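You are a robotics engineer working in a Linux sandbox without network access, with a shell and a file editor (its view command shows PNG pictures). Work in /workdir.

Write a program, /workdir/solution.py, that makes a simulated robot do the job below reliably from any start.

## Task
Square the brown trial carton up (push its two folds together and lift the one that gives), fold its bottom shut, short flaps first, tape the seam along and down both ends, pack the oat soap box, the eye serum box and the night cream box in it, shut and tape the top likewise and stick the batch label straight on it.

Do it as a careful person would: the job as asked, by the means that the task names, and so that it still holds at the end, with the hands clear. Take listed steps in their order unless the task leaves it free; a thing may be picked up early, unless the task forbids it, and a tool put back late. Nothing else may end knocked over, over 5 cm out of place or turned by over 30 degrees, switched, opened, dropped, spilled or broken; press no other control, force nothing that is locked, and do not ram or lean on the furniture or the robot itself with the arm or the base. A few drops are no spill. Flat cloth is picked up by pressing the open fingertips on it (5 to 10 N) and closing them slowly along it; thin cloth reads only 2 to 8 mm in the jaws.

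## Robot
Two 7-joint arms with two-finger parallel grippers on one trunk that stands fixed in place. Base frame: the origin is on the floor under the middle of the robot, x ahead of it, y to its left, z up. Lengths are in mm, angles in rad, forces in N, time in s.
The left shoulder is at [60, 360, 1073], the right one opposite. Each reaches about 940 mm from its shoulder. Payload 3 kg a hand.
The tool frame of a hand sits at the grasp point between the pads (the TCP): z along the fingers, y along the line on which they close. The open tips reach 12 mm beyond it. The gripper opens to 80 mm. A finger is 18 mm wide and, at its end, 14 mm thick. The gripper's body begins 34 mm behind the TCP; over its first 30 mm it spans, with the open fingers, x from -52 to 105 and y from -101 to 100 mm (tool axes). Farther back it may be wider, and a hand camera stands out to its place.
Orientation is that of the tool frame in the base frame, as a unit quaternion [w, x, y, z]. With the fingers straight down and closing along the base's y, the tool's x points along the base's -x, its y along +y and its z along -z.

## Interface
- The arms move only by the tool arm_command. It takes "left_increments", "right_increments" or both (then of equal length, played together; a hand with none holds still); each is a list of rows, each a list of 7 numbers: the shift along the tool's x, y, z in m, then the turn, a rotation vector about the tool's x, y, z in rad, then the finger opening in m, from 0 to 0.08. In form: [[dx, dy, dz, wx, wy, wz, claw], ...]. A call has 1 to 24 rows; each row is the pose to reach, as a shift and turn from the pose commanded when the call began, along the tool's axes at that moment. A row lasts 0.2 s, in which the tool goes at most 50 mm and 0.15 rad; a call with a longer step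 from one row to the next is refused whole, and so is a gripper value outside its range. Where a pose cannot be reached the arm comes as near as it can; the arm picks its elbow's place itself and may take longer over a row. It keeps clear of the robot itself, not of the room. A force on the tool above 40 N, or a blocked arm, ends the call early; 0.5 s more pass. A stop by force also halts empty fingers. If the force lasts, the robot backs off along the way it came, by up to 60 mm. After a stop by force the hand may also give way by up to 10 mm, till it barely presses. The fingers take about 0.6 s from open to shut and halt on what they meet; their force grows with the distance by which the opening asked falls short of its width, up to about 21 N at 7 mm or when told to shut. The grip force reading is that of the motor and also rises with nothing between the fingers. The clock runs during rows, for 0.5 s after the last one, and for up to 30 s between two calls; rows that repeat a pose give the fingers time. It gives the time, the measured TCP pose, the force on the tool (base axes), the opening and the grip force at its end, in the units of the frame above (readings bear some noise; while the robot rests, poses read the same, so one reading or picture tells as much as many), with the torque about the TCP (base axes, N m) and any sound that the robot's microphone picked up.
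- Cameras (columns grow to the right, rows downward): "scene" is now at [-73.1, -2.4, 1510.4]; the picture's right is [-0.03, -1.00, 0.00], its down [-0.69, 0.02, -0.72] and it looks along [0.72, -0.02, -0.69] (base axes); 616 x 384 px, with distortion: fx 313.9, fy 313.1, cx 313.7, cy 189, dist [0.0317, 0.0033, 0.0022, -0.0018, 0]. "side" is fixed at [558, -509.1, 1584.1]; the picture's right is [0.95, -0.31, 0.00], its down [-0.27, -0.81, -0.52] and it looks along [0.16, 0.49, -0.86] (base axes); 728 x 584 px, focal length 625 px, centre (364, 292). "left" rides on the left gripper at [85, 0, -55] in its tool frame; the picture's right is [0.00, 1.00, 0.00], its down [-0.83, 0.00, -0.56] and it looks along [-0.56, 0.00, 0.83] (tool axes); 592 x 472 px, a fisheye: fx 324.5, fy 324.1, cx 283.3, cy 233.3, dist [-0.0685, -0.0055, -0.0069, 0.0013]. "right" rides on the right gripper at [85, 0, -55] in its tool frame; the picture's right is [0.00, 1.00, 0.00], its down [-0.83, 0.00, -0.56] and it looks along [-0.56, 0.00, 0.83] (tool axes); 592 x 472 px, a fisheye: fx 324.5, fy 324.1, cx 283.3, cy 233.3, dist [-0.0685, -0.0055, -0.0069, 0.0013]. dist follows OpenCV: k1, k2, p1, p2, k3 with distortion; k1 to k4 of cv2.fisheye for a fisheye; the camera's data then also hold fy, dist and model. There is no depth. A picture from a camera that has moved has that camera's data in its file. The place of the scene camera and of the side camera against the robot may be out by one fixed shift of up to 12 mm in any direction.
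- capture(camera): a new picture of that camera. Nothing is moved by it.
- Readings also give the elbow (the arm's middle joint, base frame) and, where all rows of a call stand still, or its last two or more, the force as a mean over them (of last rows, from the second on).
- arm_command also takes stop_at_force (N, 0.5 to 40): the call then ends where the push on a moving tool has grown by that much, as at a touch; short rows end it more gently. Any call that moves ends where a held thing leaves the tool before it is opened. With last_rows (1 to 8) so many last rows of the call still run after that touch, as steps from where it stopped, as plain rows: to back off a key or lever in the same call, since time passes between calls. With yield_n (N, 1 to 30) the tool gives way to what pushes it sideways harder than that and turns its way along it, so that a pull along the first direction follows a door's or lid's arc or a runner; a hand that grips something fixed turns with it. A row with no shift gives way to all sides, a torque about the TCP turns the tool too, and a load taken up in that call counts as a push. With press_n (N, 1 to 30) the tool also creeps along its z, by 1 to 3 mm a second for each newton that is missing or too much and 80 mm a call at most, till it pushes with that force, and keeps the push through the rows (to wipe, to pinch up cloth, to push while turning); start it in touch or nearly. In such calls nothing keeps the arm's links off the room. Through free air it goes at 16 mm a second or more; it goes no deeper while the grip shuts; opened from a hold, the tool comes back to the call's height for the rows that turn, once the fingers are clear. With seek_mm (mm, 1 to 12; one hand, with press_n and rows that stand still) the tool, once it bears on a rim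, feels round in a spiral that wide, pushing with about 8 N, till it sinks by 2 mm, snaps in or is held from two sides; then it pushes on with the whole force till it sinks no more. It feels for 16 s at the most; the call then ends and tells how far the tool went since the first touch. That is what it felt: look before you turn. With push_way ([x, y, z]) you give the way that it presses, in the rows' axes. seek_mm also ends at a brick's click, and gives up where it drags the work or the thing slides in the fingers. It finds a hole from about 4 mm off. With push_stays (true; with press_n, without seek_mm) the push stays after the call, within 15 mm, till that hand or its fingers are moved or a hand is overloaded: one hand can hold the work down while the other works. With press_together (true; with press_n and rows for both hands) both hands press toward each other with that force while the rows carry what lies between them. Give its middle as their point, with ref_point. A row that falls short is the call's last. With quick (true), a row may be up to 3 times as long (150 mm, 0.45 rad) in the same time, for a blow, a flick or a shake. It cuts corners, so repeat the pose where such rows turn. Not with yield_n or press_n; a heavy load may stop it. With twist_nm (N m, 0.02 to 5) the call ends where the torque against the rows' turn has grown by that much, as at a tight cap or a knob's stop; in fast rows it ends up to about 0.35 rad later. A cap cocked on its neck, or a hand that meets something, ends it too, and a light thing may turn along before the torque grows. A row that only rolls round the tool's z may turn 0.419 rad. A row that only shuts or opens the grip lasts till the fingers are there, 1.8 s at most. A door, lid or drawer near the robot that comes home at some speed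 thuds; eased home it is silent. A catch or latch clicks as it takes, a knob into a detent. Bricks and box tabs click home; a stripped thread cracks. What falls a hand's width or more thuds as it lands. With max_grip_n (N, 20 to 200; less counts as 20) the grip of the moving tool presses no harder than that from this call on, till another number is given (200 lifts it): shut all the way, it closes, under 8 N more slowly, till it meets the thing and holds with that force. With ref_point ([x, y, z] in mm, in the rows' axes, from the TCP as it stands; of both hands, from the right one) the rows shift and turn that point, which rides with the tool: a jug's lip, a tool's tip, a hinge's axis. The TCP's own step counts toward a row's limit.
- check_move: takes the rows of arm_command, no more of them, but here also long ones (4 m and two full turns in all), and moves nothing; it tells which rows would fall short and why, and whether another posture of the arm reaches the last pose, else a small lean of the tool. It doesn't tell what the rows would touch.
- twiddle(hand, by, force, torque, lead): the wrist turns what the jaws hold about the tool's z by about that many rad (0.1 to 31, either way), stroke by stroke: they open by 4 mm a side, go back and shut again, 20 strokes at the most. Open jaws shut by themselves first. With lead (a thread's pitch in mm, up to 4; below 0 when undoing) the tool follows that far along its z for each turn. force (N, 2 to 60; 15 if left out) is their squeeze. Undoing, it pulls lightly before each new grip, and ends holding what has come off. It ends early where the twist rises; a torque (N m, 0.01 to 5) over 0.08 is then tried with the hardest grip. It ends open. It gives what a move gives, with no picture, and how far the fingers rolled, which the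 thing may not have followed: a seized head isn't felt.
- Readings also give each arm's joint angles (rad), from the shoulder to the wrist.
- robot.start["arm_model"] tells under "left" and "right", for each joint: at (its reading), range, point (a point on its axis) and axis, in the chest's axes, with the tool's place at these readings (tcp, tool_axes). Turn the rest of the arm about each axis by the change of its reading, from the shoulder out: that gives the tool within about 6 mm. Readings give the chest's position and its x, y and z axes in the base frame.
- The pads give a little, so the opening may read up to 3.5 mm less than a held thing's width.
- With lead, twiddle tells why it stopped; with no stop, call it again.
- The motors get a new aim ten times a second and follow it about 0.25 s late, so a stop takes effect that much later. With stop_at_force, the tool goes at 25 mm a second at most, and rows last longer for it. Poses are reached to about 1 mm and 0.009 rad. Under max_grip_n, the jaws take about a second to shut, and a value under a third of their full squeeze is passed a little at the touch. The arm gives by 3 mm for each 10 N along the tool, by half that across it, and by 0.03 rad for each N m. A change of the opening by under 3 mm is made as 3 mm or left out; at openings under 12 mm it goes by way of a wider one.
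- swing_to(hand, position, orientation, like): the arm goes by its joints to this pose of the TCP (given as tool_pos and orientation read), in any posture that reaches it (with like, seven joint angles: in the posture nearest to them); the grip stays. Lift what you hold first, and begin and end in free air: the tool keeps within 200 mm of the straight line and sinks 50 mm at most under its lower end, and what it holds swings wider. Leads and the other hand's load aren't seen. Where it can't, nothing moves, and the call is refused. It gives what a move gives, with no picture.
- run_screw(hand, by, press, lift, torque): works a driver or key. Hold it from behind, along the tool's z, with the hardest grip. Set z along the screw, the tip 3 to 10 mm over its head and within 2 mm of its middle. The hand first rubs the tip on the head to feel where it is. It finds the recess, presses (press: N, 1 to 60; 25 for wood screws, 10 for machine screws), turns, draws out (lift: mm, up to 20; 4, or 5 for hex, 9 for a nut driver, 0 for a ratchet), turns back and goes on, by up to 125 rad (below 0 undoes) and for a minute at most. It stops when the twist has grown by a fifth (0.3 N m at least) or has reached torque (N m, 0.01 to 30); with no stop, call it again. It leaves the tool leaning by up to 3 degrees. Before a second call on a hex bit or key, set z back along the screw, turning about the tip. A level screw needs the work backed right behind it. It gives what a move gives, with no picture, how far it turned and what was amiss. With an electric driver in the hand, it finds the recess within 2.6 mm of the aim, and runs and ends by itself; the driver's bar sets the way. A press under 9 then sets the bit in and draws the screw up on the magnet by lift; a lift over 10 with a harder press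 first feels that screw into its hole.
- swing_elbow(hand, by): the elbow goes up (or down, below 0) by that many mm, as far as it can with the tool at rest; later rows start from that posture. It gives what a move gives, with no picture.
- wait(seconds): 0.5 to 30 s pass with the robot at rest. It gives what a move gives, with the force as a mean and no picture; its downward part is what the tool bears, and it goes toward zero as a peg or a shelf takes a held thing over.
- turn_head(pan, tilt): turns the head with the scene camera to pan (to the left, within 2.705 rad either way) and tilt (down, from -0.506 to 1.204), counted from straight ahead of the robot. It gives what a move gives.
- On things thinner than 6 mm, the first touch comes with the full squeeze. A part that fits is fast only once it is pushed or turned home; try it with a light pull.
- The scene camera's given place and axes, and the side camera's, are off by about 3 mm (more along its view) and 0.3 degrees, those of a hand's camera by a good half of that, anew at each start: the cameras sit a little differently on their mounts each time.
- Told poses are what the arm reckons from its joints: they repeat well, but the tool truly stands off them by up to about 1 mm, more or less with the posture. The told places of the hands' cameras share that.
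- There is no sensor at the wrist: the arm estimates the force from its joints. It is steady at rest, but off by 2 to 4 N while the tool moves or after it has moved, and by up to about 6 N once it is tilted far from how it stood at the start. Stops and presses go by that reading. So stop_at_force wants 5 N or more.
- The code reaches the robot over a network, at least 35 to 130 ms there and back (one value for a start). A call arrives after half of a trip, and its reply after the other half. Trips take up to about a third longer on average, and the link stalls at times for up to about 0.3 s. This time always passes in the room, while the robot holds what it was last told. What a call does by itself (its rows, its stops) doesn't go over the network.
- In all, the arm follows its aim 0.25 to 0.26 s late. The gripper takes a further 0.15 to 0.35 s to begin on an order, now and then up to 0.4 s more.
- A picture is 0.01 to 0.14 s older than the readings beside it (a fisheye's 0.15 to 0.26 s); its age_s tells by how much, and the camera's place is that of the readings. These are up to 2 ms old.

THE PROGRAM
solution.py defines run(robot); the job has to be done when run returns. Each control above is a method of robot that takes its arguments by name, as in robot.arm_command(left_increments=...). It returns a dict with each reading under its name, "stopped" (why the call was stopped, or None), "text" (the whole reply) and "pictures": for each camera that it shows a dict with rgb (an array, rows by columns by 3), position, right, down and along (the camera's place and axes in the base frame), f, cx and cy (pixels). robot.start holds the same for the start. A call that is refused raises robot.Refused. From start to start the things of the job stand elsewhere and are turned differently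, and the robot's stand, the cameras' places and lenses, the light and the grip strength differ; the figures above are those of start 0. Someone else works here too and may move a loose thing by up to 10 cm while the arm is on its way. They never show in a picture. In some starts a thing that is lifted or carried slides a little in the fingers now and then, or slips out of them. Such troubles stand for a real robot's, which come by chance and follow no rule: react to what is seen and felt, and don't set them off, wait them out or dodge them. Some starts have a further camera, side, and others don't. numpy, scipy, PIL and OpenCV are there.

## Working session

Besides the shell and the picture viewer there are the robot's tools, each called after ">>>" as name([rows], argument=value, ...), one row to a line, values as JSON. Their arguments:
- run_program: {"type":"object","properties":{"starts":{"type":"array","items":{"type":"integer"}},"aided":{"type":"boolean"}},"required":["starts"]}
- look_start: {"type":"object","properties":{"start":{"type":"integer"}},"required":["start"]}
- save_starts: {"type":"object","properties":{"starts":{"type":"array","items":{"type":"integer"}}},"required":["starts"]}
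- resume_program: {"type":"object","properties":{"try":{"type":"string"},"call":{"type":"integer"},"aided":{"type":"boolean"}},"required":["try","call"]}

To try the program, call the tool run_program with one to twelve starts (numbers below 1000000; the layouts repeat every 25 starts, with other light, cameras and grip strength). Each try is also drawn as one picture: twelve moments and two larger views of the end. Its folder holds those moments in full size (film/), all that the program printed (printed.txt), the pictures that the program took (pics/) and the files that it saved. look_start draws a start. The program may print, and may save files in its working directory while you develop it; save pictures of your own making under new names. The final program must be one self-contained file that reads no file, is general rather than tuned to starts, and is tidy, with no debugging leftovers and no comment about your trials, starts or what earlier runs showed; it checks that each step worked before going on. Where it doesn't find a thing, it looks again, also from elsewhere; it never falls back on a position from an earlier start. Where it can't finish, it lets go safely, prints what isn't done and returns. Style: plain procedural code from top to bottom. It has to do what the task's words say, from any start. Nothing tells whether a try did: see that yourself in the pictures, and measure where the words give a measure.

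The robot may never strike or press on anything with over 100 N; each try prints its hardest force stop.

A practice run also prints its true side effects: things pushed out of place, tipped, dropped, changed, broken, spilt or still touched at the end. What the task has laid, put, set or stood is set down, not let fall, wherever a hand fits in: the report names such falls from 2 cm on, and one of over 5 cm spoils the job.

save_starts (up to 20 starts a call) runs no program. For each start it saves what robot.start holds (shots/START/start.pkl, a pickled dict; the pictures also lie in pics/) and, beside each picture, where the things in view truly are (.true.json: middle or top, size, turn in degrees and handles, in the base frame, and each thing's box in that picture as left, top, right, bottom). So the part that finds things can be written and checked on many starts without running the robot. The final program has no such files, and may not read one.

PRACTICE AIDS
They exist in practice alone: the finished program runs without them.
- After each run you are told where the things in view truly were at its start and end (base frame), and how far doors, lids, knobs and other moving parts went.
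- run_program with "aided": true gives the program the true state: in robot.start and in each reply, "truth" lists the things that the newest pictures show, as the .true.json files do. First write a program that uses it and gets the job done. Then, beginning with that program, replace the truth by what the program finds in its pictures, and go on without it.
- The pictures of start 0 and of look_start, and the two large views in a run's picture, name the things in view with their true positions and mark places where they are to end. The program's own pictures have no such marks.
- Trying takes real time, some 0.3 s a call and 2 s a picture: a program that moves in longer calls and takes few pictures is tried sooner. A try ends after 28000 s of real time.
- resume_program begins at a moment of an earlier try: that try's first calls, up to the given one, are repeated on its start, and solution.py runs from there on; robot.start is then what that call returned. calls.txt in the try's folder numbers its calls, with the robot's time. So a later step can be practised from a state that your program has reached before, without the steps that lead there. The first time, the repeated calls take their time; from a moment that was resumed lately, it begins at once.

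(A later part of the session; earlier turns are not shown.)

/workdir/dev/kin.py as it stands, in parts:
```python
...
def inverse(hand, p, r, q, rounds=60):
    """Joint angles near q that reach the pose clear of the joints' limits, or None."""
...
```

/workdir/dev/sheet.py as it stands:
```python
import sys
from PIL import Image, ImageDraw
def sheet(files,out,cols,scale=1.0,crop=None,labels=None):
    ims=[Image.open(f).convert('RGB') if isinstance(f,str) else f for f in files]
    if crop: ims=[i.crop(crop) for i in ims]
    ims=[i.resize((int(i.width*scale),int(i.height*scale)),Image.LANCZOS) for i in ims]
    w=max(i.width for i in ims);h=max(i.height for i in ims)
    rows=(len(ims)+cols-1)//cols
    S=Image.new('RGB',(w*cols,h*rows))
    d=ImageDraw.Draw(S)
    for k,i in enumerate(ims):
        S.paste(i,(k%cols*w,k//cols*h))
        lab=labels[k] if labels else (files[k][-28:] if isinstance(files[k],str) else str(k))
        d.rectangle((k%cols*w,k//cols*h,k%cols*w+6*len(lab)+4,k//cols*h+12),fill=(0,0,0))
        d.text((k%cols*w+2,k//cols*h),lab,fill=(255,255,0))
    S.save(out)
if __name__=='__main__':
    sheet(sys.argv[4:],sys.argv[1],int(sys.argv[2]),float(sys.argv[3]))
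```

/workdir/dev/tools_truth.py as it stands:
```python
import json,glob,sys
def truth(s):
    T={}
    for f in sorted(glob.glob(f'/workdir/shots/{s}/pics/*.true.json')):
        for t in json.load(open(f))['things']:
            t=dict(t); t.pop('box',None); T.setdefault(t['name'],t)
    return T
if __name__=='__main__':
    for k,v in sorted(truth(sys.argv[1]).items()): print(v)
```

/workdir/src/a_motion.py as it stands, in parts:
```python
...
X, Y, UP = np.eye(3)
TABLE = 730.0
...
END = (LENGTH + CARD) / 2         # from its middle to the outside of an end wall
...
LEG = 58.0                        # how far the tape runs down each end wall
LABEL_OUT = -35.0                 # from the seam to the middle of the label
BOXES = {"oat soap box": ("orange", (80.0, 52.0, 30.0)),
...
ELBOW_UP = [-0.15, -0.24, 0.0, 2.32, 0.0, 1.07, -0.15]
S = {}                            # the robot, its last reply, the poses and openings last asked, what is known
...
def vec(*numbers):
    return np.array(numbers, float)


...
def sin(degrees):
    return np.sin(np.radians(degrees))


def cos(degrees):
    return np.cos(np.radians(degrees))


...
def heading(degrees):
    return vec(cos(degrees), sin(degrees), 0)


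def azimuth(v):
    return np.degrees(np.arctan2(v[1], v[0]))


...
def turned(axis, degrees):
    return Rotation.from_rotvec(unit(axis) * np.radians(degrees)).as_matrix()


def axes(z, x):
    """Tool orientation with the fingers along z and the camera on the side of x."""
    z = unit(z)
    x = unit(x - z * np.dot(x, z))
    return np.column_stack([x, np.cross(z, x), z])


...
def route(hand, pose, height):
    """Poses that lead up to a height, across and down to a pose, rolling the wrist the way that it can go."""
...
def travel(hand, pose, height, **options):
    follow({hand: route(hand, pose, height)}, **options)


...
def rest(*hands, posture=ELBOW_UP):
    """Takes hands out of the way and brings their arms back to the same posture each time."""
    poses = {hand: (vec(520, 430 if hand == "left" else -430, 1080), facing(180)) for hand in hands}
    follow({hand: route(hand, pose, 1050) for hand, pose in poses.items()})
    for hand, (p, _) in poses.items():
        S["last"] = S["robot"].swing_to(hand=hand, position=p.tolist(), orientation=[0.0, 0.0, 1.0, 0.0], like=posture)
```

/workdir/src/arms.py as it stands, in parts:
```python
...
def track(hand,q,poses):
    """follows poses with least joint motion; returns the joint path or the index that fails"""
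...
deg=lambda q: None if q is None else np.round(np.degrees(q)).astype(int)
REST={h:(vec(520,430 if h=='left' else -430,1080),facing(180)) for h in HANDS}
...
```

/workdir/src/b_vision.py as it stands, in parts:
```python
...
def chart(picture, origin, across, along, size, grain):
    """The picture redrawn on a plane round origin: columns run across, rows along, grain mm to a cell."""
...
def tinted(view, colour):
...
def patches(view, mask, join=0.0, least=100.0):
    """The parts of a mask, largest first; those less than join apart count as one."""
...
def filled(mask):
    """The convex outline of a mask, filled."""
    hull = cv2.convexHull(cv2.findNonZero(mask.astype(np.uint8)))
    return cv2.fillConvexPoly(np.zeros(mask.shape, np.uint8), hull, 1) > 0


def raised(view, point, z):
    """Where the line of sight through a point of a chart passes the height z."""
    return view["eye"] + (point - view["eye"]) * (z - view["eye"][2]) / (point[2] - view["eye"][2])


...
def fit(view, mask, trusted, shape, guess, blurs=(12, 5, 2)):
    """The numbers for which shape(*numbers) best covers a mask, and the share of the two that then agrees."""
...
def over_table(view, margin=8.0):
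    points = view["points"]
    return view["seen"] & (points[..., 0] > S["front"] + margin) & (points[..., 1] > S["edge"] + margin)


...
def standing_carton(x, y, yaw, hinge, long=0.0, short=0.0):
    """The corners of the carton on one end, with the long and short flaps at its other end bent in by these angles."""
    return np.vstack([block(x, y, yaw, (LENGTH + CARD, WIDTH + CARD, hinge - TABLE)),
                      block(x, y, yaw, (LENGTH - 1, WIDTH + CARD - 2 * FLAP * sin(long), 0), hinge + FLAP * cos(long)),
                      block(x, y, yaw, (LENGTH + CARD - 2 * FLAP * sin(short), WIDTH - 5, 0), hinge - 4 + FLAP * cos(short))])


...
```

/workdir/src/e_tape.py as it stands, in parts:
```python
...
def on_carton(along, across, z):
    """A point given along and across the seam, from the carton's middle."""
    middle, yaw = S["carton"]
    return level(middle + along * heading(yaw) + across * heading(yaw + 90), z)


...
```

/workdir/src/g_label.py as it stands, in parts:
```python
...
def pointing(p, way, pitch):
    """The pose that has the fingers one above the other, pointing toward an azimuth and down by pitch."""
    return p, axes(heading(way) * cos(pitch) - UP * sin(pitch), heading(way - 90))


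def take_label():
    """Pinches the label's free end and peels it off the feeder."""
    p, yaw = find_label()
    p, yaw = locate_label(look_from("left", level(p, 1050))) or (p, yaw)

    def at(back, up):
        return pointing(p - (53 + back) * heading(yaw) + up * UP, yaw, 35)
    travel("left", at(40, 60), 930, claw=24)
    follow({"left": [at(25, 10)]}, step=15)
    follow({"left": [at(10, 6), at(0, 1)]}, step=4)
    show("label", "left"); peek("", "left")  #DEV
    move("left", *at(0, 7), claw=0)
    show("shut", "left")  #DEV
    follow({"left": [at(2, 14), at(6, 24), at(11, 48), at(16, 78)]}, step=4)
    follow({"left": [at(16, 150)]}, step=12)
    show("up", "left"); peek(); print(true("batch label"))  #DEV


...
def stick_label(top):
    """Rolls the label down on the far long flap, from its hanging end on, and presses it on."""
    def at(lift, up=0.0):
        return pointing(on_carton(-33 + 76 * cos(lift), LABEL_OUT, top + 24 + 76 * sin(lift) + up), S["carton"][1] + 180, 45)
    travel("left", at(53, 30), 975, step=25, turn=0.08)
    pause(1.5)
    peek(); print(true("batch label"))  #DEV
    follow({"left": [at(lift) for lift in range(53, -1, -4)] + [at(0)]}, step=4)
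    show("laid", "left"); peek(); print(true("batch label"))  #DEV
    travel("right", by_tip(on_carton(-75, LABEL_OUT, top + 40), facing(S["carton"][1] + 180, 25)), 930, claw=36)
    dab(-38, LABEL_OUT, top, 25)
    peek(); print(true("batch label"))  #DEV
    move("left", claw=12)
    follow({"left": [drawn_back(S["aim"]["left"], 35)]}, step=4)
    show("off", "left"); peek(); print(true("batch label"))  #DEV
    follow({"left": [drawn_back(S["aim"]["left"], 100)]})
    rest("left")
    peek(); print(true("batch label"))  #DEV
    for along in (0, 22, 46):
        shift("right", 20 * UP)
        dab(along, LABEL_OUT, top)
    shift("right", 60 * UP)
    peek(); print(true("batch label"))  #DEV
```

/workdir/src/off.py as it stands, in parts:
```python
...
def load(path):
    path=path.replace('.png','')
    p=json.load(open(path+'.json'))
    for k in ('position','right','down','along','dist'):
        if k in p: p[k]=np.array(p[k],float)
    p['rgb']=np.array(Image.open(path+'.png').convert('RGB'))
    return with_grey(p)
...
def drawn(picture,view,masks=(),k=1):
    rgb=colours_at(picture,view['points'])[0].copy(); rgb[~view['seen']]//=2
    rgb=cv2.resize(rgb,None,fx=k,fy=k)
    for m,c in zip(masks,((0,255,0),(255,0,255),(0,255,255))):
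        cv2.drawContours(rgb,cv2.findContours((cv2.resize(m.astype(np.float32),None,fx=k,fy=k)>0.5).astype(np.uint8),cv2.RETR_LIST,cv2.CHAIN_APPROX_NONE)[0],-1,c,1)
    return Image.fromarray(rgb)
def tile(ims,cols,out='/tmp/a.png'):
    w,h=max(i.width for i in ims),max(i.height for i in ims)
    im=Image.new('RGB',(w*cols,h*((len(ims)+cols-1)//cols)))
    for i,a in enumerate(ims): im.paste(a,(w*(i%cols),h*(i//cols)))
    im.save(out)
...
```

```bash
cd /workdir; ls runs/040_start0/pics; cat runs/040_start0/printed.txt | cut -c1-250 | head -60
```

```text
023_left.json
023_left.png
026_left.json
026_left.png
030_left.json
030_left.png
033_left.json
033_left.png
037_left.json
037_left.png
040_left.json
040_left.png
044_left.json
044_left.png
045_side.json
045_side.png
[at] 27.7 l [622.1 315.1 805. ] e[0.1 0.1 0. ] F[-1.2  2.1  2.3] g23.9
    {'name': 'batch label', 'centre': [675.0, 315.0, 805.0], 'size': [76.0, 114.0, 0.0], 'yaw': -90.0, 'tilt': 0, 'foot_top_z': [804.0, 806.0]}
    {'name': 'label feeder', 'centre': [701.0, 315.0, 767.0], 'size': [120.0, 118.0, 75.0], 'yaw': -90.0, 'tilt': 0, 'foot_top_z': [730.0, 805.0]}
[shut] 30.0 l [622.7 315.1 809.9] e[0.7 0.1 4.9] F[ 2.3  1.4 13.6] g8.7
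    {'name': 'batch label', 'centre': [675.0, 315.0, 807.0], 'size': [76.0, 114.0, 0.0], 'yaw': -90.0, 'tilt': 0, 'foot_top_z': [805.0, 808.0]}
    {'name': 'label feeder', 'centre': [701.0, 315.0, 767.0], 'size': [120.0, 118.0, 75.0], 'yaw': -90.0, 'tilt': 0, 'foot_top_z': [730.0, 805.0]}
[up] 32.4 l [623.  315.  815.7] e[4.  0.  2.7] F[9.8 2.3 9.2] g5.1
    {'name': 'batch label', 'centre': [675.0, 315.0, 810.0], 'size': [76.0, 114.0, 0.0], 'yaw': -90.0, 'tilt': 0, 'foot_top_z': [805.0, 816.0]}
    {'name': 'label feeder', 'centre': [701.0, 315.0, 767.0], 'size': [120.0, 118.0, 75.0], 'yaw': -90.0, 'tilt': 0, 'foot_top_z': [730.0, 805.0]}
[up] 34.9 l [615.8 315.1 826.5] e[-0.2  0.1 -1.5] F[-1.4  0.7  0.7] g0.4
    {'name': 'batch label', 'centre': [668.0, 316.0, 817.0], 'size': [76.0, 114.0, 0.0], 'yaw': -90.0, 'tilt': 2, 'foot_top_z': [805.0, 829.0]}
    {'name': 'label feeder', 'centre': [701.0, 315.0, 767.0], 'size': [120.0, 118.0, 75.0], 'yaw': -90.0, 'tilt': 0, 'foot_top_z': [730.0, 805.0]}
[up] 38.0 l [611.6 314.8 853.1] e[ 0.6 -0.2  0.1] F[0.7 2.1 0.3] g0.4
    {'name': 'batch label', 'centre': [661.0, 315.0, 830.0], 'size': [76.0, 114.0, 0.0], 'yaw': -90.0, 'tilt': 26, 'foot_top_z': [805.0, 854.0]}
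    {'name': 'label feeder', 'centre': [701.0, 315.0, 767.0], 'size': [120.0, 118.0, 75.0], 'yaw': -90.0, 'tilt': 0, 'foot_top_z': [730.0, 805.0]}
[up] 41.4 l [606.6 314.7 882.7] e[ 0.6 -0.3 -0.3] F[-0.1  1.5  0.4] g0.4
    {'name': 'batch label', 'centre': [646.0, 315.0, 844.0], 'size': [76.0, 114.0, 0.0], 'yaw': -90.0, 'tilt': 46, 'foot_top_z': [805.0, 884.0]}
    {'name': 'label feeder', 'centre': [701.0, 315.0, 767.0], 'size': [120.0, 118.0, 75.0], 'yaw': -90.0, 'tilt': 0, 'foot_top_z': [730.0, 805.0]}
[up] 46.1 l [605.6 315.1 943.1] e[-0.4  0.1  0.1] F[-1.   1.6  0.5] g0.4
    {'name': 'batch label', 'centre': [645.0, 316.0, 905.0], 'size': [76.0, 114.0, 0.0], 'yaw': -90.0, 'tilt': 47, 'foot_top_z': [865.0, 944.0]}
    {'name': 'label feeder', 'centre': [701.0, 315.0, 767.0], 'size': [120.0, 118.0, 75.0], 'yaw': -90.0, 'tilt': 0, 'foot_top_z': [730.0, 805.0]}
```

```bash
cd /workdir/src; cat > /tmp/v.py <<'E'
exec(open('/workdir/src/arms.py').read())
UPQ=inverse('left',*REST['left'],ELBOW_UP)
def pointing2(p,way,pitch,skew): 
    p,r=pointing(p,way,pitch); return p, r@turned(Y,skew)
for pitch,skew in ((35,25),(35,30)):
  print('pitch',pitch,'skew',skew, pointing2(vec(0,0,0),0,pitch,skew)[1][:,2]*100)
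  for s in (0,9,13,22,23):
    T=truth(s); p=vec(*T['batch label']['centre']); yaw=T['batch label']['yaw']+90
    at=lambda back,up: pointing2(p-(53+back)*heading(yaw)+up*UP,yaw,pitch,skew)
    S['aim']={'left':REST['left']}
    Q=track('left',UPQ,route('left',at(40,60),930)+[at(0,1),at(16,150)])
    print(s,*[deg(q) if q is None else deg(q)[4:] for q in Q])
    S['carton']=vec(705,0,730),90.
    top=835.5
    st=lambda lift,up=0.: pointing2(on_carton(-33+76*cos(lift),35,top+24+76*sin(lift)+up),S['carton'][1]+180,45,skew)
    S['aim']={'left':at(16,150)}
    Q=track('left',Q[-1],route('left',st(53,30),975)+[st(53),st(0)])
    print('    ',*[deg(q) if q is None else deg(q)[3:] for q in Q])
E
python3 /tmp/v.py; ls ../dev ../pics | head -100
```

```text
pitch 35 skew 25 [ 74.2 -42.3 -52. ]
0 [ 0 61 -9] [13 41  3] [42 21  1] [ 98  17 -30] [132  33 -45] [138  40 -53] [140  44 -55] [127  30 -39]
     [139 125  28 -36] [133  87  23 -11] [123  58  38   3] [104  48  59  -1] [77 45 81 -7] [77 45 80 -9] [ 77  45  78 -11] [ 79  46  76 -16]
9 [ 0 61 -9] [16 44 -2] [43 30 -7] [ 83  28 -25] [111  39 -35] [118  43 -44] [121  44 -47] [108  37 -30]
     [131 105  36 -26] [126  79  34 -12] [117  58  45  -3] [100  47  62  -3] [77 43 81 -7] [78 43 79 -8] [ 78  44  77 -10] [ 79  44  75 -15]
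13 [ 0 61 -9] [11 39  3] [41 21 -2] [ 90  21 -27] [118  35 -34] [124  39 -42] [127  40 -44] [113  33 -28]
     [124 110  32 -25] [126  76  26  -5] [119  50  39   6] [102  42  60   2] [77 41 80 -6] [78 41 78 -7] [78 41 76 -9] [ 79  41  74 -14]
22 [ 0 61 -9] [11 39  7] [38 17  8] [101  11 -28] [140  25 -46] [146  31 -53] [146  33 -54] [134  21 -40]
     [122 131  20 -37] [123  78  16   0] [116  48  35  13] [100  40  57   6] [77 39 78 -5] [78 39 77 -6] [78 38 75 -8] [ 80  38  72 -13]
23 [ 0 61 -9] [13 41  2] [41 22 -1] [ 96  18 -32] [127  35 -45] [133  44 -53] [137  49 -54] [123  32 -39]
     [146 120  30 -36] [139  87  25 -13] [127  59  38   0] [107  49  60  -2] [77 48 83 -8] [ 77  48  81 -10] [ 77  48  79 -12] [ 79  49  77 -17]
pitch 35 skew 30 [ 70.9 -50.  -49.7]
0 [ 0 61 -9] [15 42  1] [45 25 -3] [ 94  23 -28] [124  38 -40] [130  44 -49] [133  47 -51] [120  35 -35]
     [140 118  33 -31] [133  84  29 -11] [121  57  43   1] [100  46  65  -1] [70 44 89 -6] [70 44 87 -7] [70 44 85 -9] [ 72  43  83 -14]
9 [ 0 61 -9] [17 45 -3] [45 33 -9] [ 80  33 -24] [105  45 -32] [111  47 -41] [114  48 -43] [102  43 -27]
     [131 100  42 -24] [125  76  40 -12] [114  56  51  -3] [96 46 68 -3] [70 42 88 -5] [70 42 86 -6] [70 42 84 -8] [ 72  41  82 -13]
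13 [ 0 61 -9] [13 40  0] [44 25 -6] [ 87  26 -26] [112  40 -31] [118  44 -39] [120  45 -40] [108  39 -25]
     [124 106  38 -22] [125  74  32  -6] [117  49  45   5] [99 41 65  2] [70 40 87 -4] [71 40 85 -6] [71 40 84 -7] [ 72  39  81 -13]
22 [ 0 61 -9] [13 40  5] [43 20  3] [ 98  16 -26] [131  30 -40] [137  35 -48] [138  37 -49] [126  27 -34]
     [124 124  26 -30] [123  78  22  -1] [114  49  40  11] [96 40 63  5] [70 38 86 -4] [71 38 85 -5] [71 38 83 -7] [ 73  38  80 -12]
23 [ 0 61 -9] [15 42  0] [44 25 -5] [ 91  24 -30] [119  41 -40] [126  48 -49] [130  53 -51] [116  38 -35]
     [147 113  36 -32] [139  84  30 -13] [125  58  44  -1] [103  48  65  -2] [69 46 90 -6] [70 46 88 -8] [ 70  46  86 -10] [ 72  46  84 -15]
../dev:
base.py
cam.py
devlib.py
e1.py
e10.py
e11.py
e12.py
e2.py
e3.py
e4.py
e5.py
e6.py
e7.py
e8.py
e9.py
kin.py
mk.sh
offline.py
sheet.py
tools_truth.py

../pics:
a.png
```

```bash
cd /workdir/src; python3 - <<'E'
import re
s=open('g_label.py').read()
s=s.replace('''    """The pose that has the fingers one above the other, pointing toward an azimuth and down by pitch."""
    return p, axes(heading(way) * cos(pitch) - UP * sin(pitch), heading(way - 90))''','''    """The pose that has the pads one above the other, sloping down by pitch toward an azimuth.

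    The fingers come in slantwise from the left, since the wrist cannot bend straight ahead.
    """
    return p, axes(heading(way) * cos(pitch) - UP * sin(pitch), heading(way - 90)) @ turned(Y, 28)''')
s=s.replace('''    travel("left", at(40, 60), 930, claw=24)''','''    rest("left")
    travel("left", at(40, 60), 930, claw=24, turn=0.1)''')
s=s.replace("far long flap","near long flap")
open('g_label.py','w').write(s)
s=open('a_motion.py').read()
s=s.replace("LABEL_OUT = -35.0 ","LABEL_OUT = 35.0  ")
open('a_motion.py','w').write(s)
E
./mk.py dev '
look_from("right", vec(705,-300,900), 270, 15); rest("right")
look_from("left", vec(705,290,920), 90, 15); rest("left")
go_on(20)' 069 s20
```

```text
resume 069_start7 call 547
```

>>> resume_program(try="069_start7", call=547, aided=true)

```text
start 7: the program ran to its end; ended at 1350 s after 72 calls; force stops 0; side effects: none; picture: runs/070_start7/film.png
truly, at the start (base frame, mm): brown trial carton middle [714.0, 208.0, 732.0], turned -89.0 degrees; oat soap box middle [626.0, -235.0, 745.0], turned -31.0 degrees; brown trial carton inside top [669.0, 207.0, 808.0], turned -89.0 degrees; eye serum box middle [840.0, -171.0, 747.0], turned -99.0 degrees; night cream box middle [629.0, -118.0, 750.0], turned -146.0 degrees; batch label middle [713.0, 453.0, 805.0], turned -94.0 degrees; brown trial carton left bottom flap middle [628.0, 241.0, 738.0], turned to 0.0 degrees (shut 90.0, open 0.0); brown trial carton front bottom flap middle [625.0, 206.0, 732.0], turned to 0.0 degrees (shut 90.0, open 0.0); brown trial carton left wall middle [713.0, 243.0, 738.0], turned to 2.0 degrees (shut 90.0, open 0.0); label feeder middle [739.0, 451.0, 767.0], turned -94.0 degrees; brown trial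 carton back bottom flap middle [628.0, 56.0, 741.0], turned to 0.0 degrees (shut 90.0, open 0.0); brown trial carton left top flap middle [798.0, 245.0, 738.0], turned to 0.0 degrees (shut 90.0, open 0.0); brown trial carton front top flap middle [803.0, 210.0, 732.0], turned to 0.0 degrees (shut 90.0, open 0.0); brown trial carton back wall middle [717.0, 59.0, 741.0], turned to 178.0 degrees (shut 90.0, open 0.0)
truly, at the end (base frame, mm): brown trial carton middle [784.0, 0.0, 782.0], turned -92.0 degrees; oat soap box middle [605.0, -359.0, 745.0], turned 1.0 degrees; batch label middle [671.0, -4.0, 835.0], turned 179.0 degrees; label feeder middle [739.0, 451.0, 767.0], turned -94.0 degrees
truly, parts that move: brown trial carton left bottom flap turns from 90 (shut) to 0 (open) degrees: 0 at the start, 0 to 89.7 on the way, 89.7 at the end; brown trial carton front bottom flap turns from 90 (shut) to 0 (open) degrees: 0 at the start, 0 to 90 on the way, 90 at the end; brown trial carton left wall turns from 90 (shut) to 0 (open) degrees: 2 at the start, 2 to 88.1 on the way, 88.1 at the end; brown trial carton back bottom flap turns from 90 (shut) to 0 (open) degrees: 0 at the start, 0 to 90 on the way, 90 at the end; brown trial carton left top flap turns from 90 (shut) to 0 (open) degrees: 0 at the start, 0 to 90 on the way, 89.9 at the end; brown trial carton front top flap turns from 90 (shut) to 0 (open) degrees: 0 at the start, 0 to 90.3 on the way, 90.2 at the end; brown trial carton back wall turns from 90 (shut) to 0 (open) degrees: 178 at the start, 91.9 to 178 on the way, 91.9 at the end; brown trial carton back top flap turns from 90 (shut) to 0 (open) degrees: 43.7 at the start, 43.7 to 90.3 on the way, 90.2 at the end
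STEP 23 take the hands clear @616 t=1343
END @619 t=1350.5 real=163
```

```bash
cd /workdir; ./lg | cut -c1-220; ls runs/070*/pics/*.png
```

```text
STEP 20 take the label @557 t=1242
    white [706.4 454.3 175.5] 0.96 ([713.0, 453.0, 805.0], -94.0, 0)
    white [704.3 455.8 175.7] 0.97 ([713.0, 453.0, 805.0], -94.0, 0)
    [label] @570 l [658.  458.7 805.7] e[ 0.6 -0.6 -0.3] F[ 1.3  0.1 -1. ] g24.1
    T  @571 lb=90 lt=90 lw=88 
    [shut] @572 l [658.5 458.7 820.8] e[ 1.1 -0.6  8.8] F[-4.4 -1.9 18.4] g3.0
    [up] @574 l [641.6 460.6 954.5] e[ 0.1  0.1 -0.5] F[ 0.1 -0.4  0.1] g0.4
    T  @575 lb=90 lt=90 lw=88 
([684.0, 456.0, 913.0], -94.0, 47)
STEP 21 stick the label on @575 t=1280
    T  @579 bt=90 bw=92 fb=90 ft=90 lb=90 lt=90 lw=88 rt=90 rw=88 | mid [707.   0. 782.] az 88.5 
([670.0, -23.0, 902.0], 179.0, 55)
    [laid] @581 l [672.9  44.3 863.9] e[ 0.6 -0.4  4.4] F[-2.8  1.2 10.5] g0.4
    T  @582 bt=90 bw=92 fb=90 ft=90 lb=90 lt=90 lw=88 rt=90 rw=88 | mid [707.   0. 782.] az 88.5 
([670.0, -9.0, 848.0], 179.0, 0)
    [dab] @585 r [670.7 -42.  850.2] e[-0.  -0.4 -0. ] F[-3.  -0.6 -1.5] g35.5
    T  @586 bt=90 bw=92 fb=90 ft=90 lb=90 lt=90 lw=88 rt=90 rw=88 | mid [707.   -0.5 782. ] az 88.5 
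([671.0, -9.0, 848.0], 179.0, 0)
    [off] @588 l [690.6  66.4 885. ] e[ 0.5  0.5 -1.2] F[-0.3  0.   2.4] g12.2
    T  @589 bt=90 bw=92 fb=90 ft=90 lb=90 lt=90 lw=88 rt=90 rw=88 | mid [707.   0. 782.] az 88.5 
([671.0, -4.0, 835.0], 179.0, 0)
    T  @593 bt=90 bw=92 fb=90 ft=90 lb=90 lt=90 lw=88 rt=90 rw=88 | mid [707.   0. 782.] az 88.5 
([671.0, -4.0, 835.0], 179.0, 0)
    [dab] @596 r [671.5   1.6 847.5] e[-0.  -0.1  0. ] F[-2.5 -1.  -0.5] g35.5
    [dab] @599 r [671.9  23.9 847.6] e[-0.   0.2  0. ] F[-0.8  0.4 -1.4] g35.5
    [dab] @602 r [672.2  47.2 847.5] e[-0.2 -0.5  0. ] F[-1.4 -0.1  0.6] g35.5
    T  @604 bt=90 bw=92 fb=90 ft=90 lb=90 lt=90 lw=88 rt=90 rw=88 | mid [707.   0. 782.] az 88.5 
([671.0, -4.0, 835.0], 179.0, 0)
STEP 22 put the tape gun back @604 t=1325
    gun [714. 641.  12.] 0.94 ([760.0, 666.0, 759.0], 11.0, 0)
    [nip] @610 l [714.  640.8 777.8] e[-0.  -0.2 -0.2] F[0.6 0.5 2.7] g21.8
    gun [715.5 601.6  10.8] 0.94 ([762.0, 626.0, 759.0], 10.0, 0)
STEP 23 take the hands clear @616 t=1343
END @619 t=1350.5 real=163
runs/070_start7/pics/608_right.png
runs/070_start7/pics/611_right.png
runs/070_start7/pics/616_left.png
runs/070_start7/pics/622_left.png
runs/070_start7/pics/626_left.png
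runs/070_start7/pics/633_left.png
runs/070_start7/pics/637_side.png
runs/070_start7/pics/641_side.png
runs/070_start7/pics/644_side.png
runs/070_start7/pics/648_side.png
runs/070_start7/pics/651_side.png
runs/070_start7/pics/656_side.png
runs/070_start7/pics/667_side.png
runs/070_start7/pics/670_left.png
runs/070_start7/pics/679_left.png
```

```bash
cd /workdir; python3 dev/sheet.py /tmp/a.png 3 1 runs/070_start7/pics/611_right.png runs/070_start7/pics/616_left.png runs/070_start7/pics/633_left.png runs/070_start7/pics/644_side.png runs/070_start7/pics/648_side.png runs/070_start7/pics/667_side.png
```

```text
(no output)
```

View /tmp/a.png

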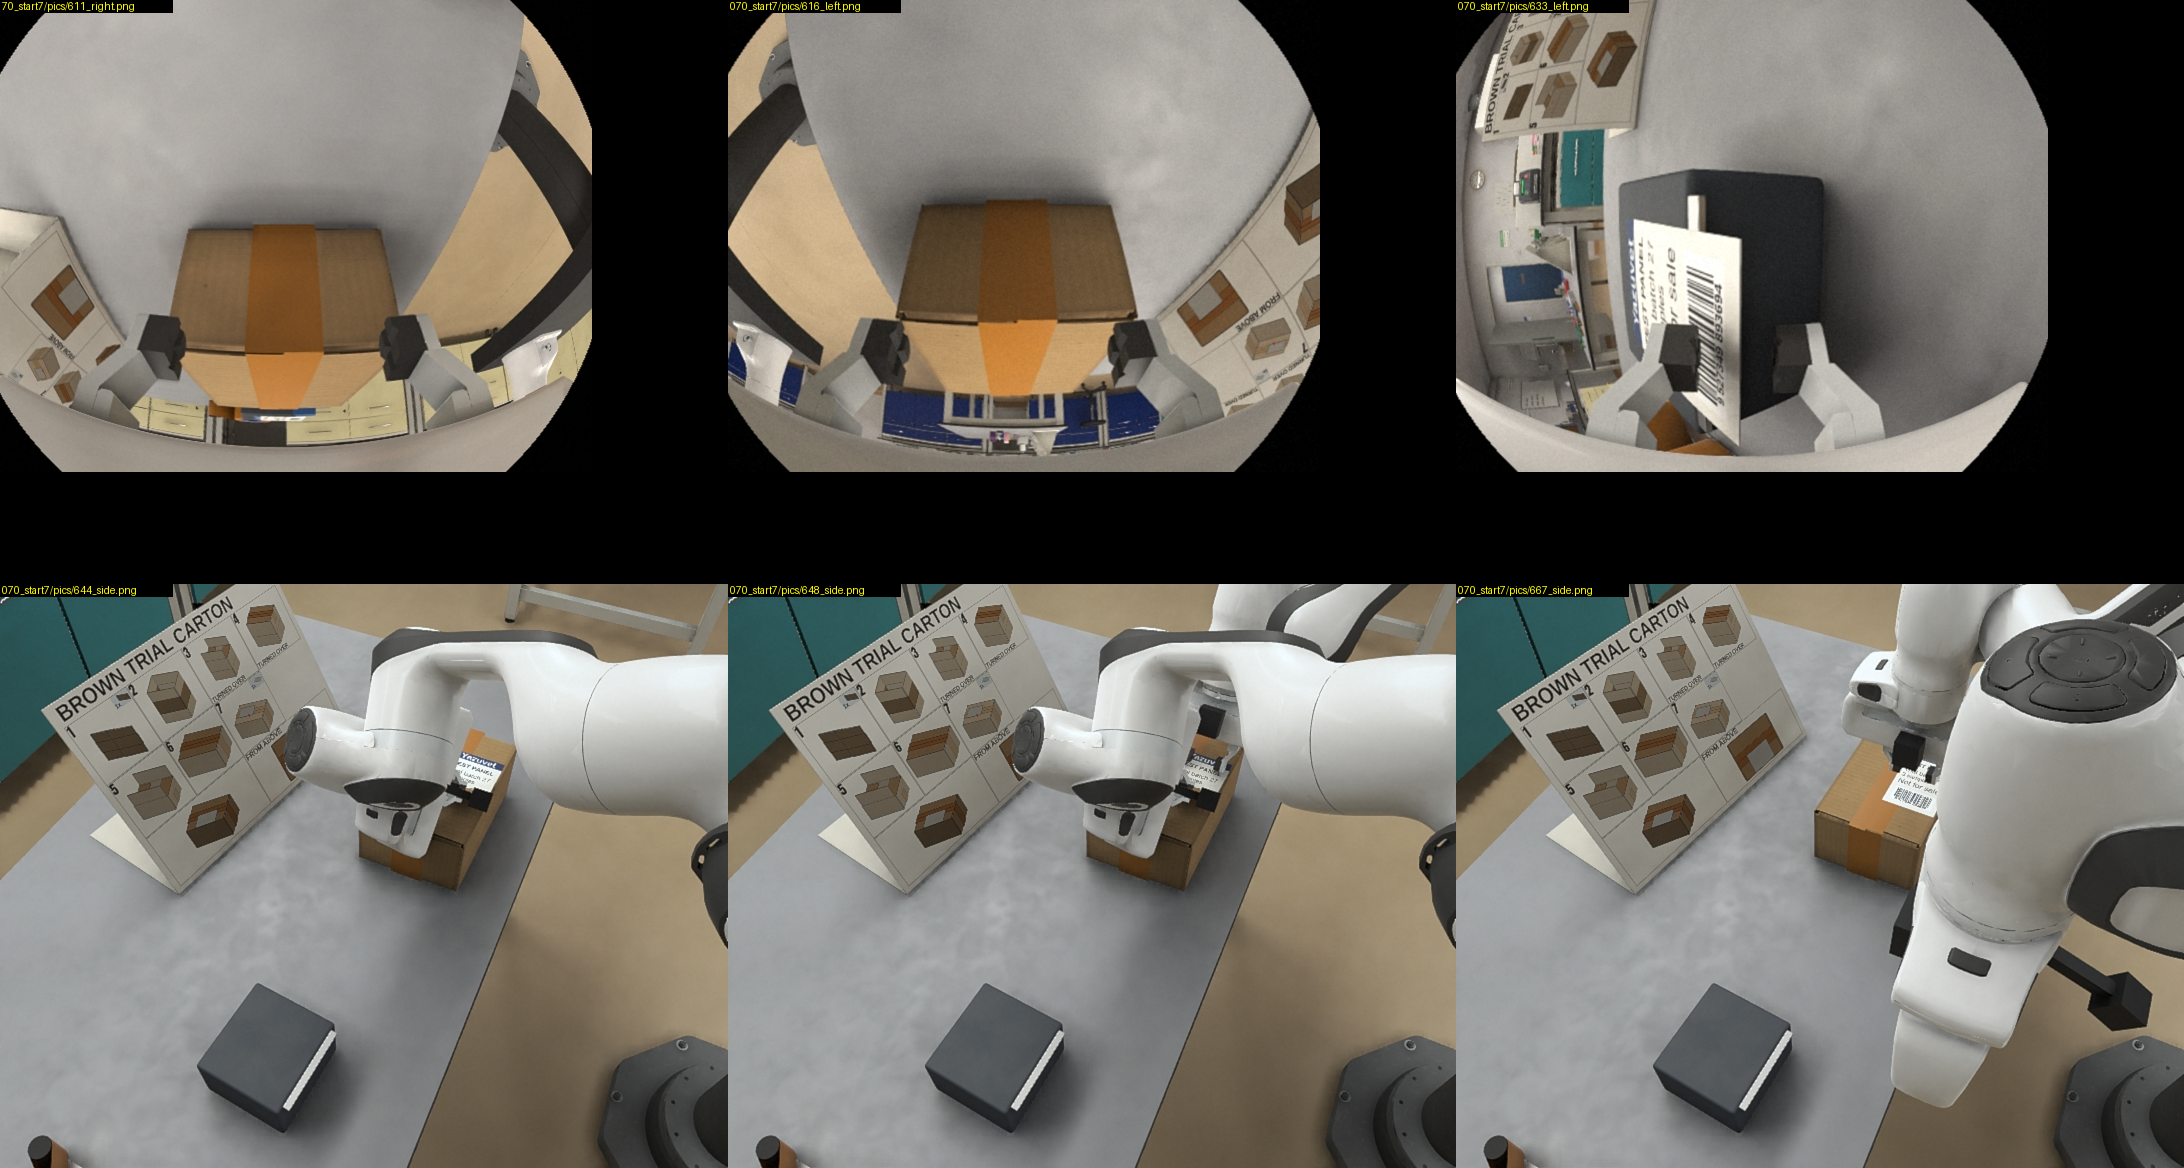

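```bash
cd /workdir; ./lg 068 | grep -n "STEP\|tacked" | head -20; ls runs/068_start7/pics/*.png | tr '\n' ' ' | sed 's#runs/068_start7/pics/##g'; echo; ls runs/068_start7/film
```

```text
47:    T tacked @267 bb=90 fb=90 lb=90 lw=88 rb=90 rw=88 | mid [653.5  55.  856. ] az 36.1 | inside [655.0, 57.0, 901.0] y-144 tNone
73:STEP 9 slide the carton clear @301 t=619
84:STEP 10 turn it upright @323 t=680
105:STEP 11 bring the carton within reach @355 t=763
112:STEP 12 spread its long flaps @368 t=789
116:STEP 13 pack the oat soap box @385 t=843
125:STEP 14 pack the night cream box @401 t=880
134:STEP 15 pack the eye serum box @417 t=920
143:STEP 16 fold the top's short flaps @433 t=956
148:STEP 17 fold the top's long flaps @444 t=988
153:STEP 18 tape the top @455 t=1017
235_scene.png 238_left.png 241_scene.png 244_left.png 253_left.png 261_scene.png 264_scene.png 273_left.png 276_left.png 284_scene.png 287_scene.png 291_right.png 294_side.png 303_side.png 307_scene.png 309_side.png 312_side.png 323_side.png 329_side.png 333_scene.png 349_right.png 357_side.png 359_side.png 368_right.png 376_side.png 385_right.png 393_side.png 402_right.png 405_right.png 416_right.png 427_side.png 434_right.png 437_right.png 440_right.png 455_right.png 458_right.png 471_right.png 474_right.png 494_side.png 496_side.png 503_side.png 505_side.png 511_left.png 514_left.png 521_scene.png 
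00_411s.png
01_425s.png
02_454s.png
03_496s.png
04_534s.png
05_575s.png
06_626s.png
07_695s.png
08_771s.png
09_902s.png
10_1001s.png
11_1038s.png
```

```bash
cd /workdir/src; cat > /tmp/v.py <<'E'
exec(open('/workdir/src/off.py').read())
d='/workdir/runs/068_start7/pics/'
ims=[]
# after the bottom was taped: carton bottom-up at (705,-20)-ish; later upright at the work place
for f,mid,yaw,zmid in (('359_side',(705,0),90,856),('357_side',(658,57),37,856),('333_scene',(656,56),37,856),('427_side',(655,54.5),36.5,782),('496_side',(654.5,54.5),37.5,782),('505_side',(654.5,54.5),37.5,782),('521_scene',(654.5,54.5),37.5,782),('511_left',(654.5,54.5),37.5,782)):
    p=load(d+f)
    for side in (1,-1):
        n=heading(yaw)*side; o=vec(*mid,zmid)+END*n
        if (p['position']-o)@n<30: continue
        v=chart(p,o,np.cross(UP,n),-UP,(100,70),0.5)
        im=drawn(p,v); dr=ImageDraw.Draw(im)
        for z in range(-50,51,25): dr.line((0,140+2*z,30,140+2*z),fill='red')
        dr.text((40,2),f'{f} side {side}',fill='yellow'); ims.append(im)
tile(ims,4)
E
python3 /tmp/v.py
```

```text
(no output)
```

View /tmp/a.png

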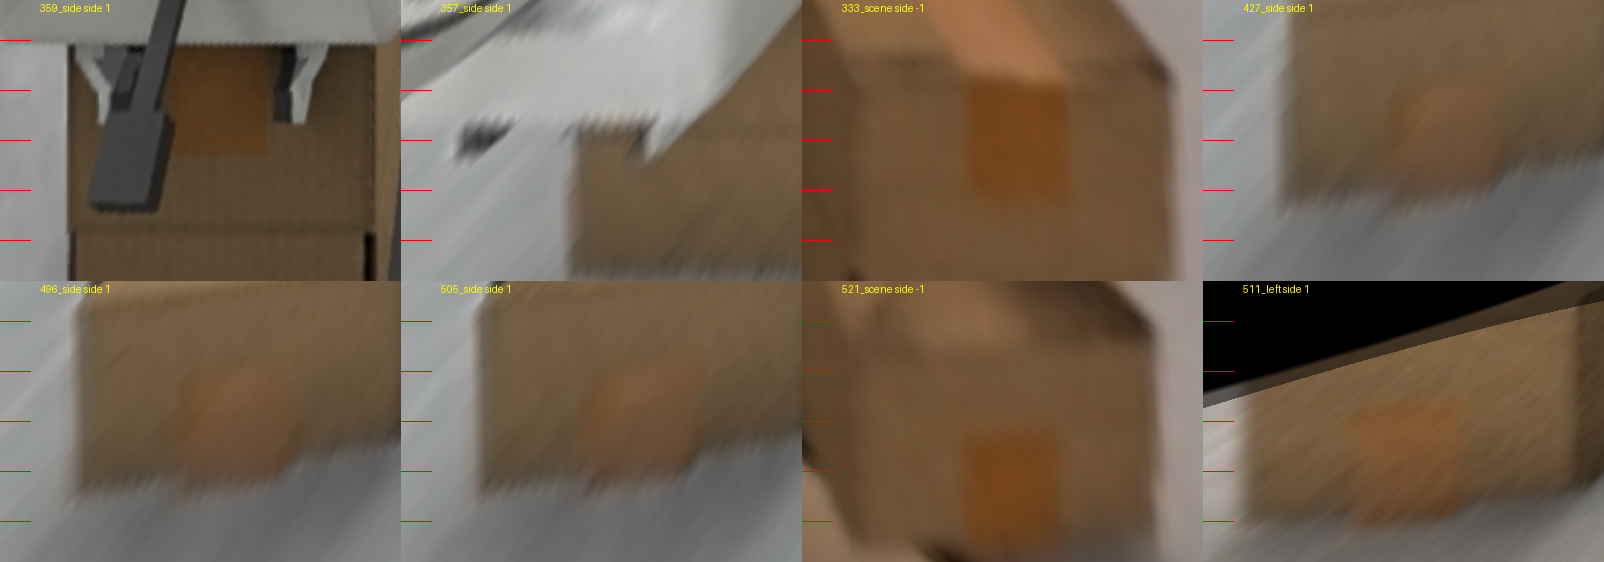

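```bash
cd /workdir/src; cp -r ../src /tmp/src_070; cat > /tmp/v.py <<'E'
exec(open('/workdir/src/off.py').read())
S.update(front=541.,edge=-418.)
d='/workdir/runs/068_start7/pics/'
def fit2(picture, corners, guess):
    view = chart(picture, vec(720, guess[1], TABLE), X, Y, (180, 380), 1.6)
    trusted = over_table(view, 14) & (view["points"][..., 0] < 872) & (view["points"][..., 1] > S["edge"] + 115)
    found = patches(view, tinted(view, "brown") & trusted, 8, 8000)
    mid=raised(view, view['points'][filled(found[0])].mean(0), TABLE+140)
    return fit(view, filled(found[0]), trusted, lambda *values: [corners(*values)], (*mid[:2],guess[2]), (24, 10, 4, 2))
states=[(0,0),(-41,0),(-41,90),(44,90),(90,90)]
for f,h,g in (('068_start7/pics/291_right',907.5,(655,55,36)),('068_start7/pics/349_right',907.5,(655,55,36)),('068_start7/pics/368_right',907.5,(705,0,90)),('068_start7/pics/402_right',834,(705,-47,90)),('068_start7/pics/416_right',834,(655,55,36)),('068_start7/pics/434_right',834,(655,55,36)),('069_start7/pics/532_right',834,(655,55,36)),('069_start7/pics/586_right',834,(655,55,36))):
    p=load('/workdir/runs/'+f); t=time.time()
    print(f[-9:],*[f'{n} {s:.3f}' for n,s in (fit2(p,lambda x,y,yaw:standing_carton(x,y,yaw,h,*st),g) for st in states)],round(time.time()-t,1))
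E
python3 /tmp/v.py; grep -h "table" ../runs/066_start7/log.txt | head -1
```

```text
291_right [636.2  60.3  32.1] 0.828 [592.9  84.1  54.1] 0.670 [595.1  84.4  60.1] 0.676 [651.   57.   35.9] 0.977 [658.8  62.4  35.8] 0.959 0.6
349_right [626.2  55.7  35.8] 0.843 [587.6  82.7  48.7] 0.697 [588.4  83.3  53.4] 0.693 [642.3  51.5  37.6] 0.966 [650.2  57.4  37.5] 0.977 0.6
368_right [713.5   9.3 101.6] 0.674 [645.1   8.   92.9] 0.710 [767.6   8.7  94.1] 0.707 [706.7   4.8  91.8] 0.918 [706.7   2.6  91.4] 0.973 0.5
402_right [706.5 -44.7  90.2] 0.984 [660.7 -45.   90.5] 0.841 [660.6 -43.1  90.5] 0.818 [710.1 -41.6  92.9] 0.777 [712.5 -39.4  93. ] 0.722 0.6
416_right [656.1  58.1  36.6] 0.979 [625.   86.   43.9] 0.736 [623.1  84.5  47.2] 0.715 [666.9  57.2  41.5] 0.826 [676.5  62.8  39.6] 0.798 0.6
434_right [668.8  55.8  84.9] 0.730 [655.5  57.9  37.9] 0.973 [658.4  60.2  36.7] 0.964 [669.   60.6  97.3] 0.614 [669.9  60.9  96.4] 0.571 0.7
532_right [641.4  59.8  35.2] 0.822 [596.   77.5  60.9] 0.653 [599.4  78.   66. ] 0.665 [654.7  57.1  38.1] 0.963 [659.6  60.9  38. ] 0.966 0.6
586_right [639.8  58.3  34.7] 0.820 [594.3  76.6  60.9] 0.645 [597.2  75.8  67. ] 0.655 [653.3  55.7  37.7] 0.952 [659.4  60.2  38. ] 0.976 0.8
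STEP 0 find the table @0 t=0
```

```bash
cd /workdir/src; cat > /tmp/v.py <<'E'
exec(open('/workdir/src/off.py').read())
S.update(front=541.,edge=-418.)
np.set_printoptions(precision=2)
def prof(p,o,across,along,half):
    v=chart(p,o,across,along,(56,half),2.0)
    out=[]
    for k in ('red','yellow'):
        a=v[k]; side=np.median(np.hstack([a[:,:9],a[:,-9:]]),axis=1)[:,None]
        c=(a-side)[:,[21,22,23,33,34,35]]
        out.append(f'{k} card {side.mean():.2f} diff min {c.min():.2f} med {np.median(c):.2f} max {c.max():.2f}')
    return f"seen {v['seen'].mean():.2f} "+' | '.join(out)
R='/workdir/runs/'
for f,mid,yaw,top in (('068_start7/pics/349_right',(657,57),37,909),('068_start7/pics/368_right',(706,0),89,909),('069_start7/pics/586_right',(658.5,58),37.5,835.5),('069_start7/pics/605_right',(707,0),88.5,835.5)):
    print(f,prof(load(R+f),vec(*mid,top),heading(yaw+90),heading(yaw),104))
for f,side in (('070_start7/pics/611_right',-1),('070_start7/pics/616_left',1)):
    print(f,prof(load(R+f),vec(707,0,835.5-24)+side*END*heading(88.5),heading(178.5),UP,14))
for f,side in (('068_start7/pics/511_left',1),('068_start7/pics/521_scene',-1)):
    for z in (754,810): print(f,z,prof(load(R+f),vec(654.5,54.5,z)+side*END*heading(37.5),heading(127.5),UP,14))
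ims=[]
for f in ('437_right','455_right','471_right'):
    p=load(R+'068_start7/pics/'+f)
    v=chart(p,vec(654.5,55,770),heading(37.5),heading(127.5),(108,73),1.0)
    print(f,{c:[int(m.sum()) for m in patches(v,tinted(v,c),12,100)] for c in ('orange','purple','teal')})
    ims.append(drawn(p,v,[tinted(v,c) for c in ('orange','purple','teal')],2))
tile(ims,3)
E
python3 /tmp/v.py
```

```text
068_start7/pics/349_right seen 1.00 red card 0.20 diff min 0.16 med 0.22 max 0.26 | yellow card 0.35 diff min 0.25 med 0.51 max 0.58
068_start7/pics/368_right seen 1.00 red card 0.20 diff min 0.20 med 0.22 max 0.23 | yellow card 0.35 diff min 0.47 med 0.51 max 0.56
069_start7/pics/586_right seen 1.00 red card 0.20 diff min 0.18 med 0.22 max 0.24 | yellow card 0.34 diff min 0.29 med 0.51 max 0.59
069_start7/pics/605_right seen 1.00 red card 0.21 diff min 0.20 med 0.22 max 0.23 | yellow card 0.34 diff min 0.45 med 0.49 max 0.53
070_start7/pics/611_right seen 0.34 red card 0.21 diff min 0.19 med 0.20 max 0.22 | yellow card 0.34 diff min 0.35 med 0.39 max 0.42
070_start7/pics/616_left seen 1.00 red card 0.22 diff min 0.17 med 0.18 max 0.20 | yellow card 0.36 diff min 0.28 med 0.31 max 0.34
068_start7/pics/511_left 754 seen 1.00 red card 0.20 diff min 0.10 med 0.13 max 0.18 | yellow card 0.28 diff min 0.08 med 0.11 max 0.26
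068_start7/pics/511_left 810 seen 0.72 red card 0.18 diff min -0.01 med 0.02 max 0.13 | yellow card 0.27 diff min -0.02 med 0.02 max 0.20
068_start7/pics/521_scene 754 seen 1.00 red card 0.23 diff min 0.15 med 0.20 max 0.22 | yellow card 0.35 diff min 0.32 med 0.45 max 0.49
068_start7/pics/521_scene 810 seen 1.00 red card 0.23 diff min -0.02 med -0.00 max 0.02 | yellow card 0.34 diff min -0.04 med -0.00 max 0.03
437_right {'orange': [], 'purple': [], 'teal': []}
455_right {'orange': [1678, 1395], 'purple': [], 'teal': []}
471_right {'orange': [1707, 1415], 'purple': [1029, 823], 'teal': []}
```

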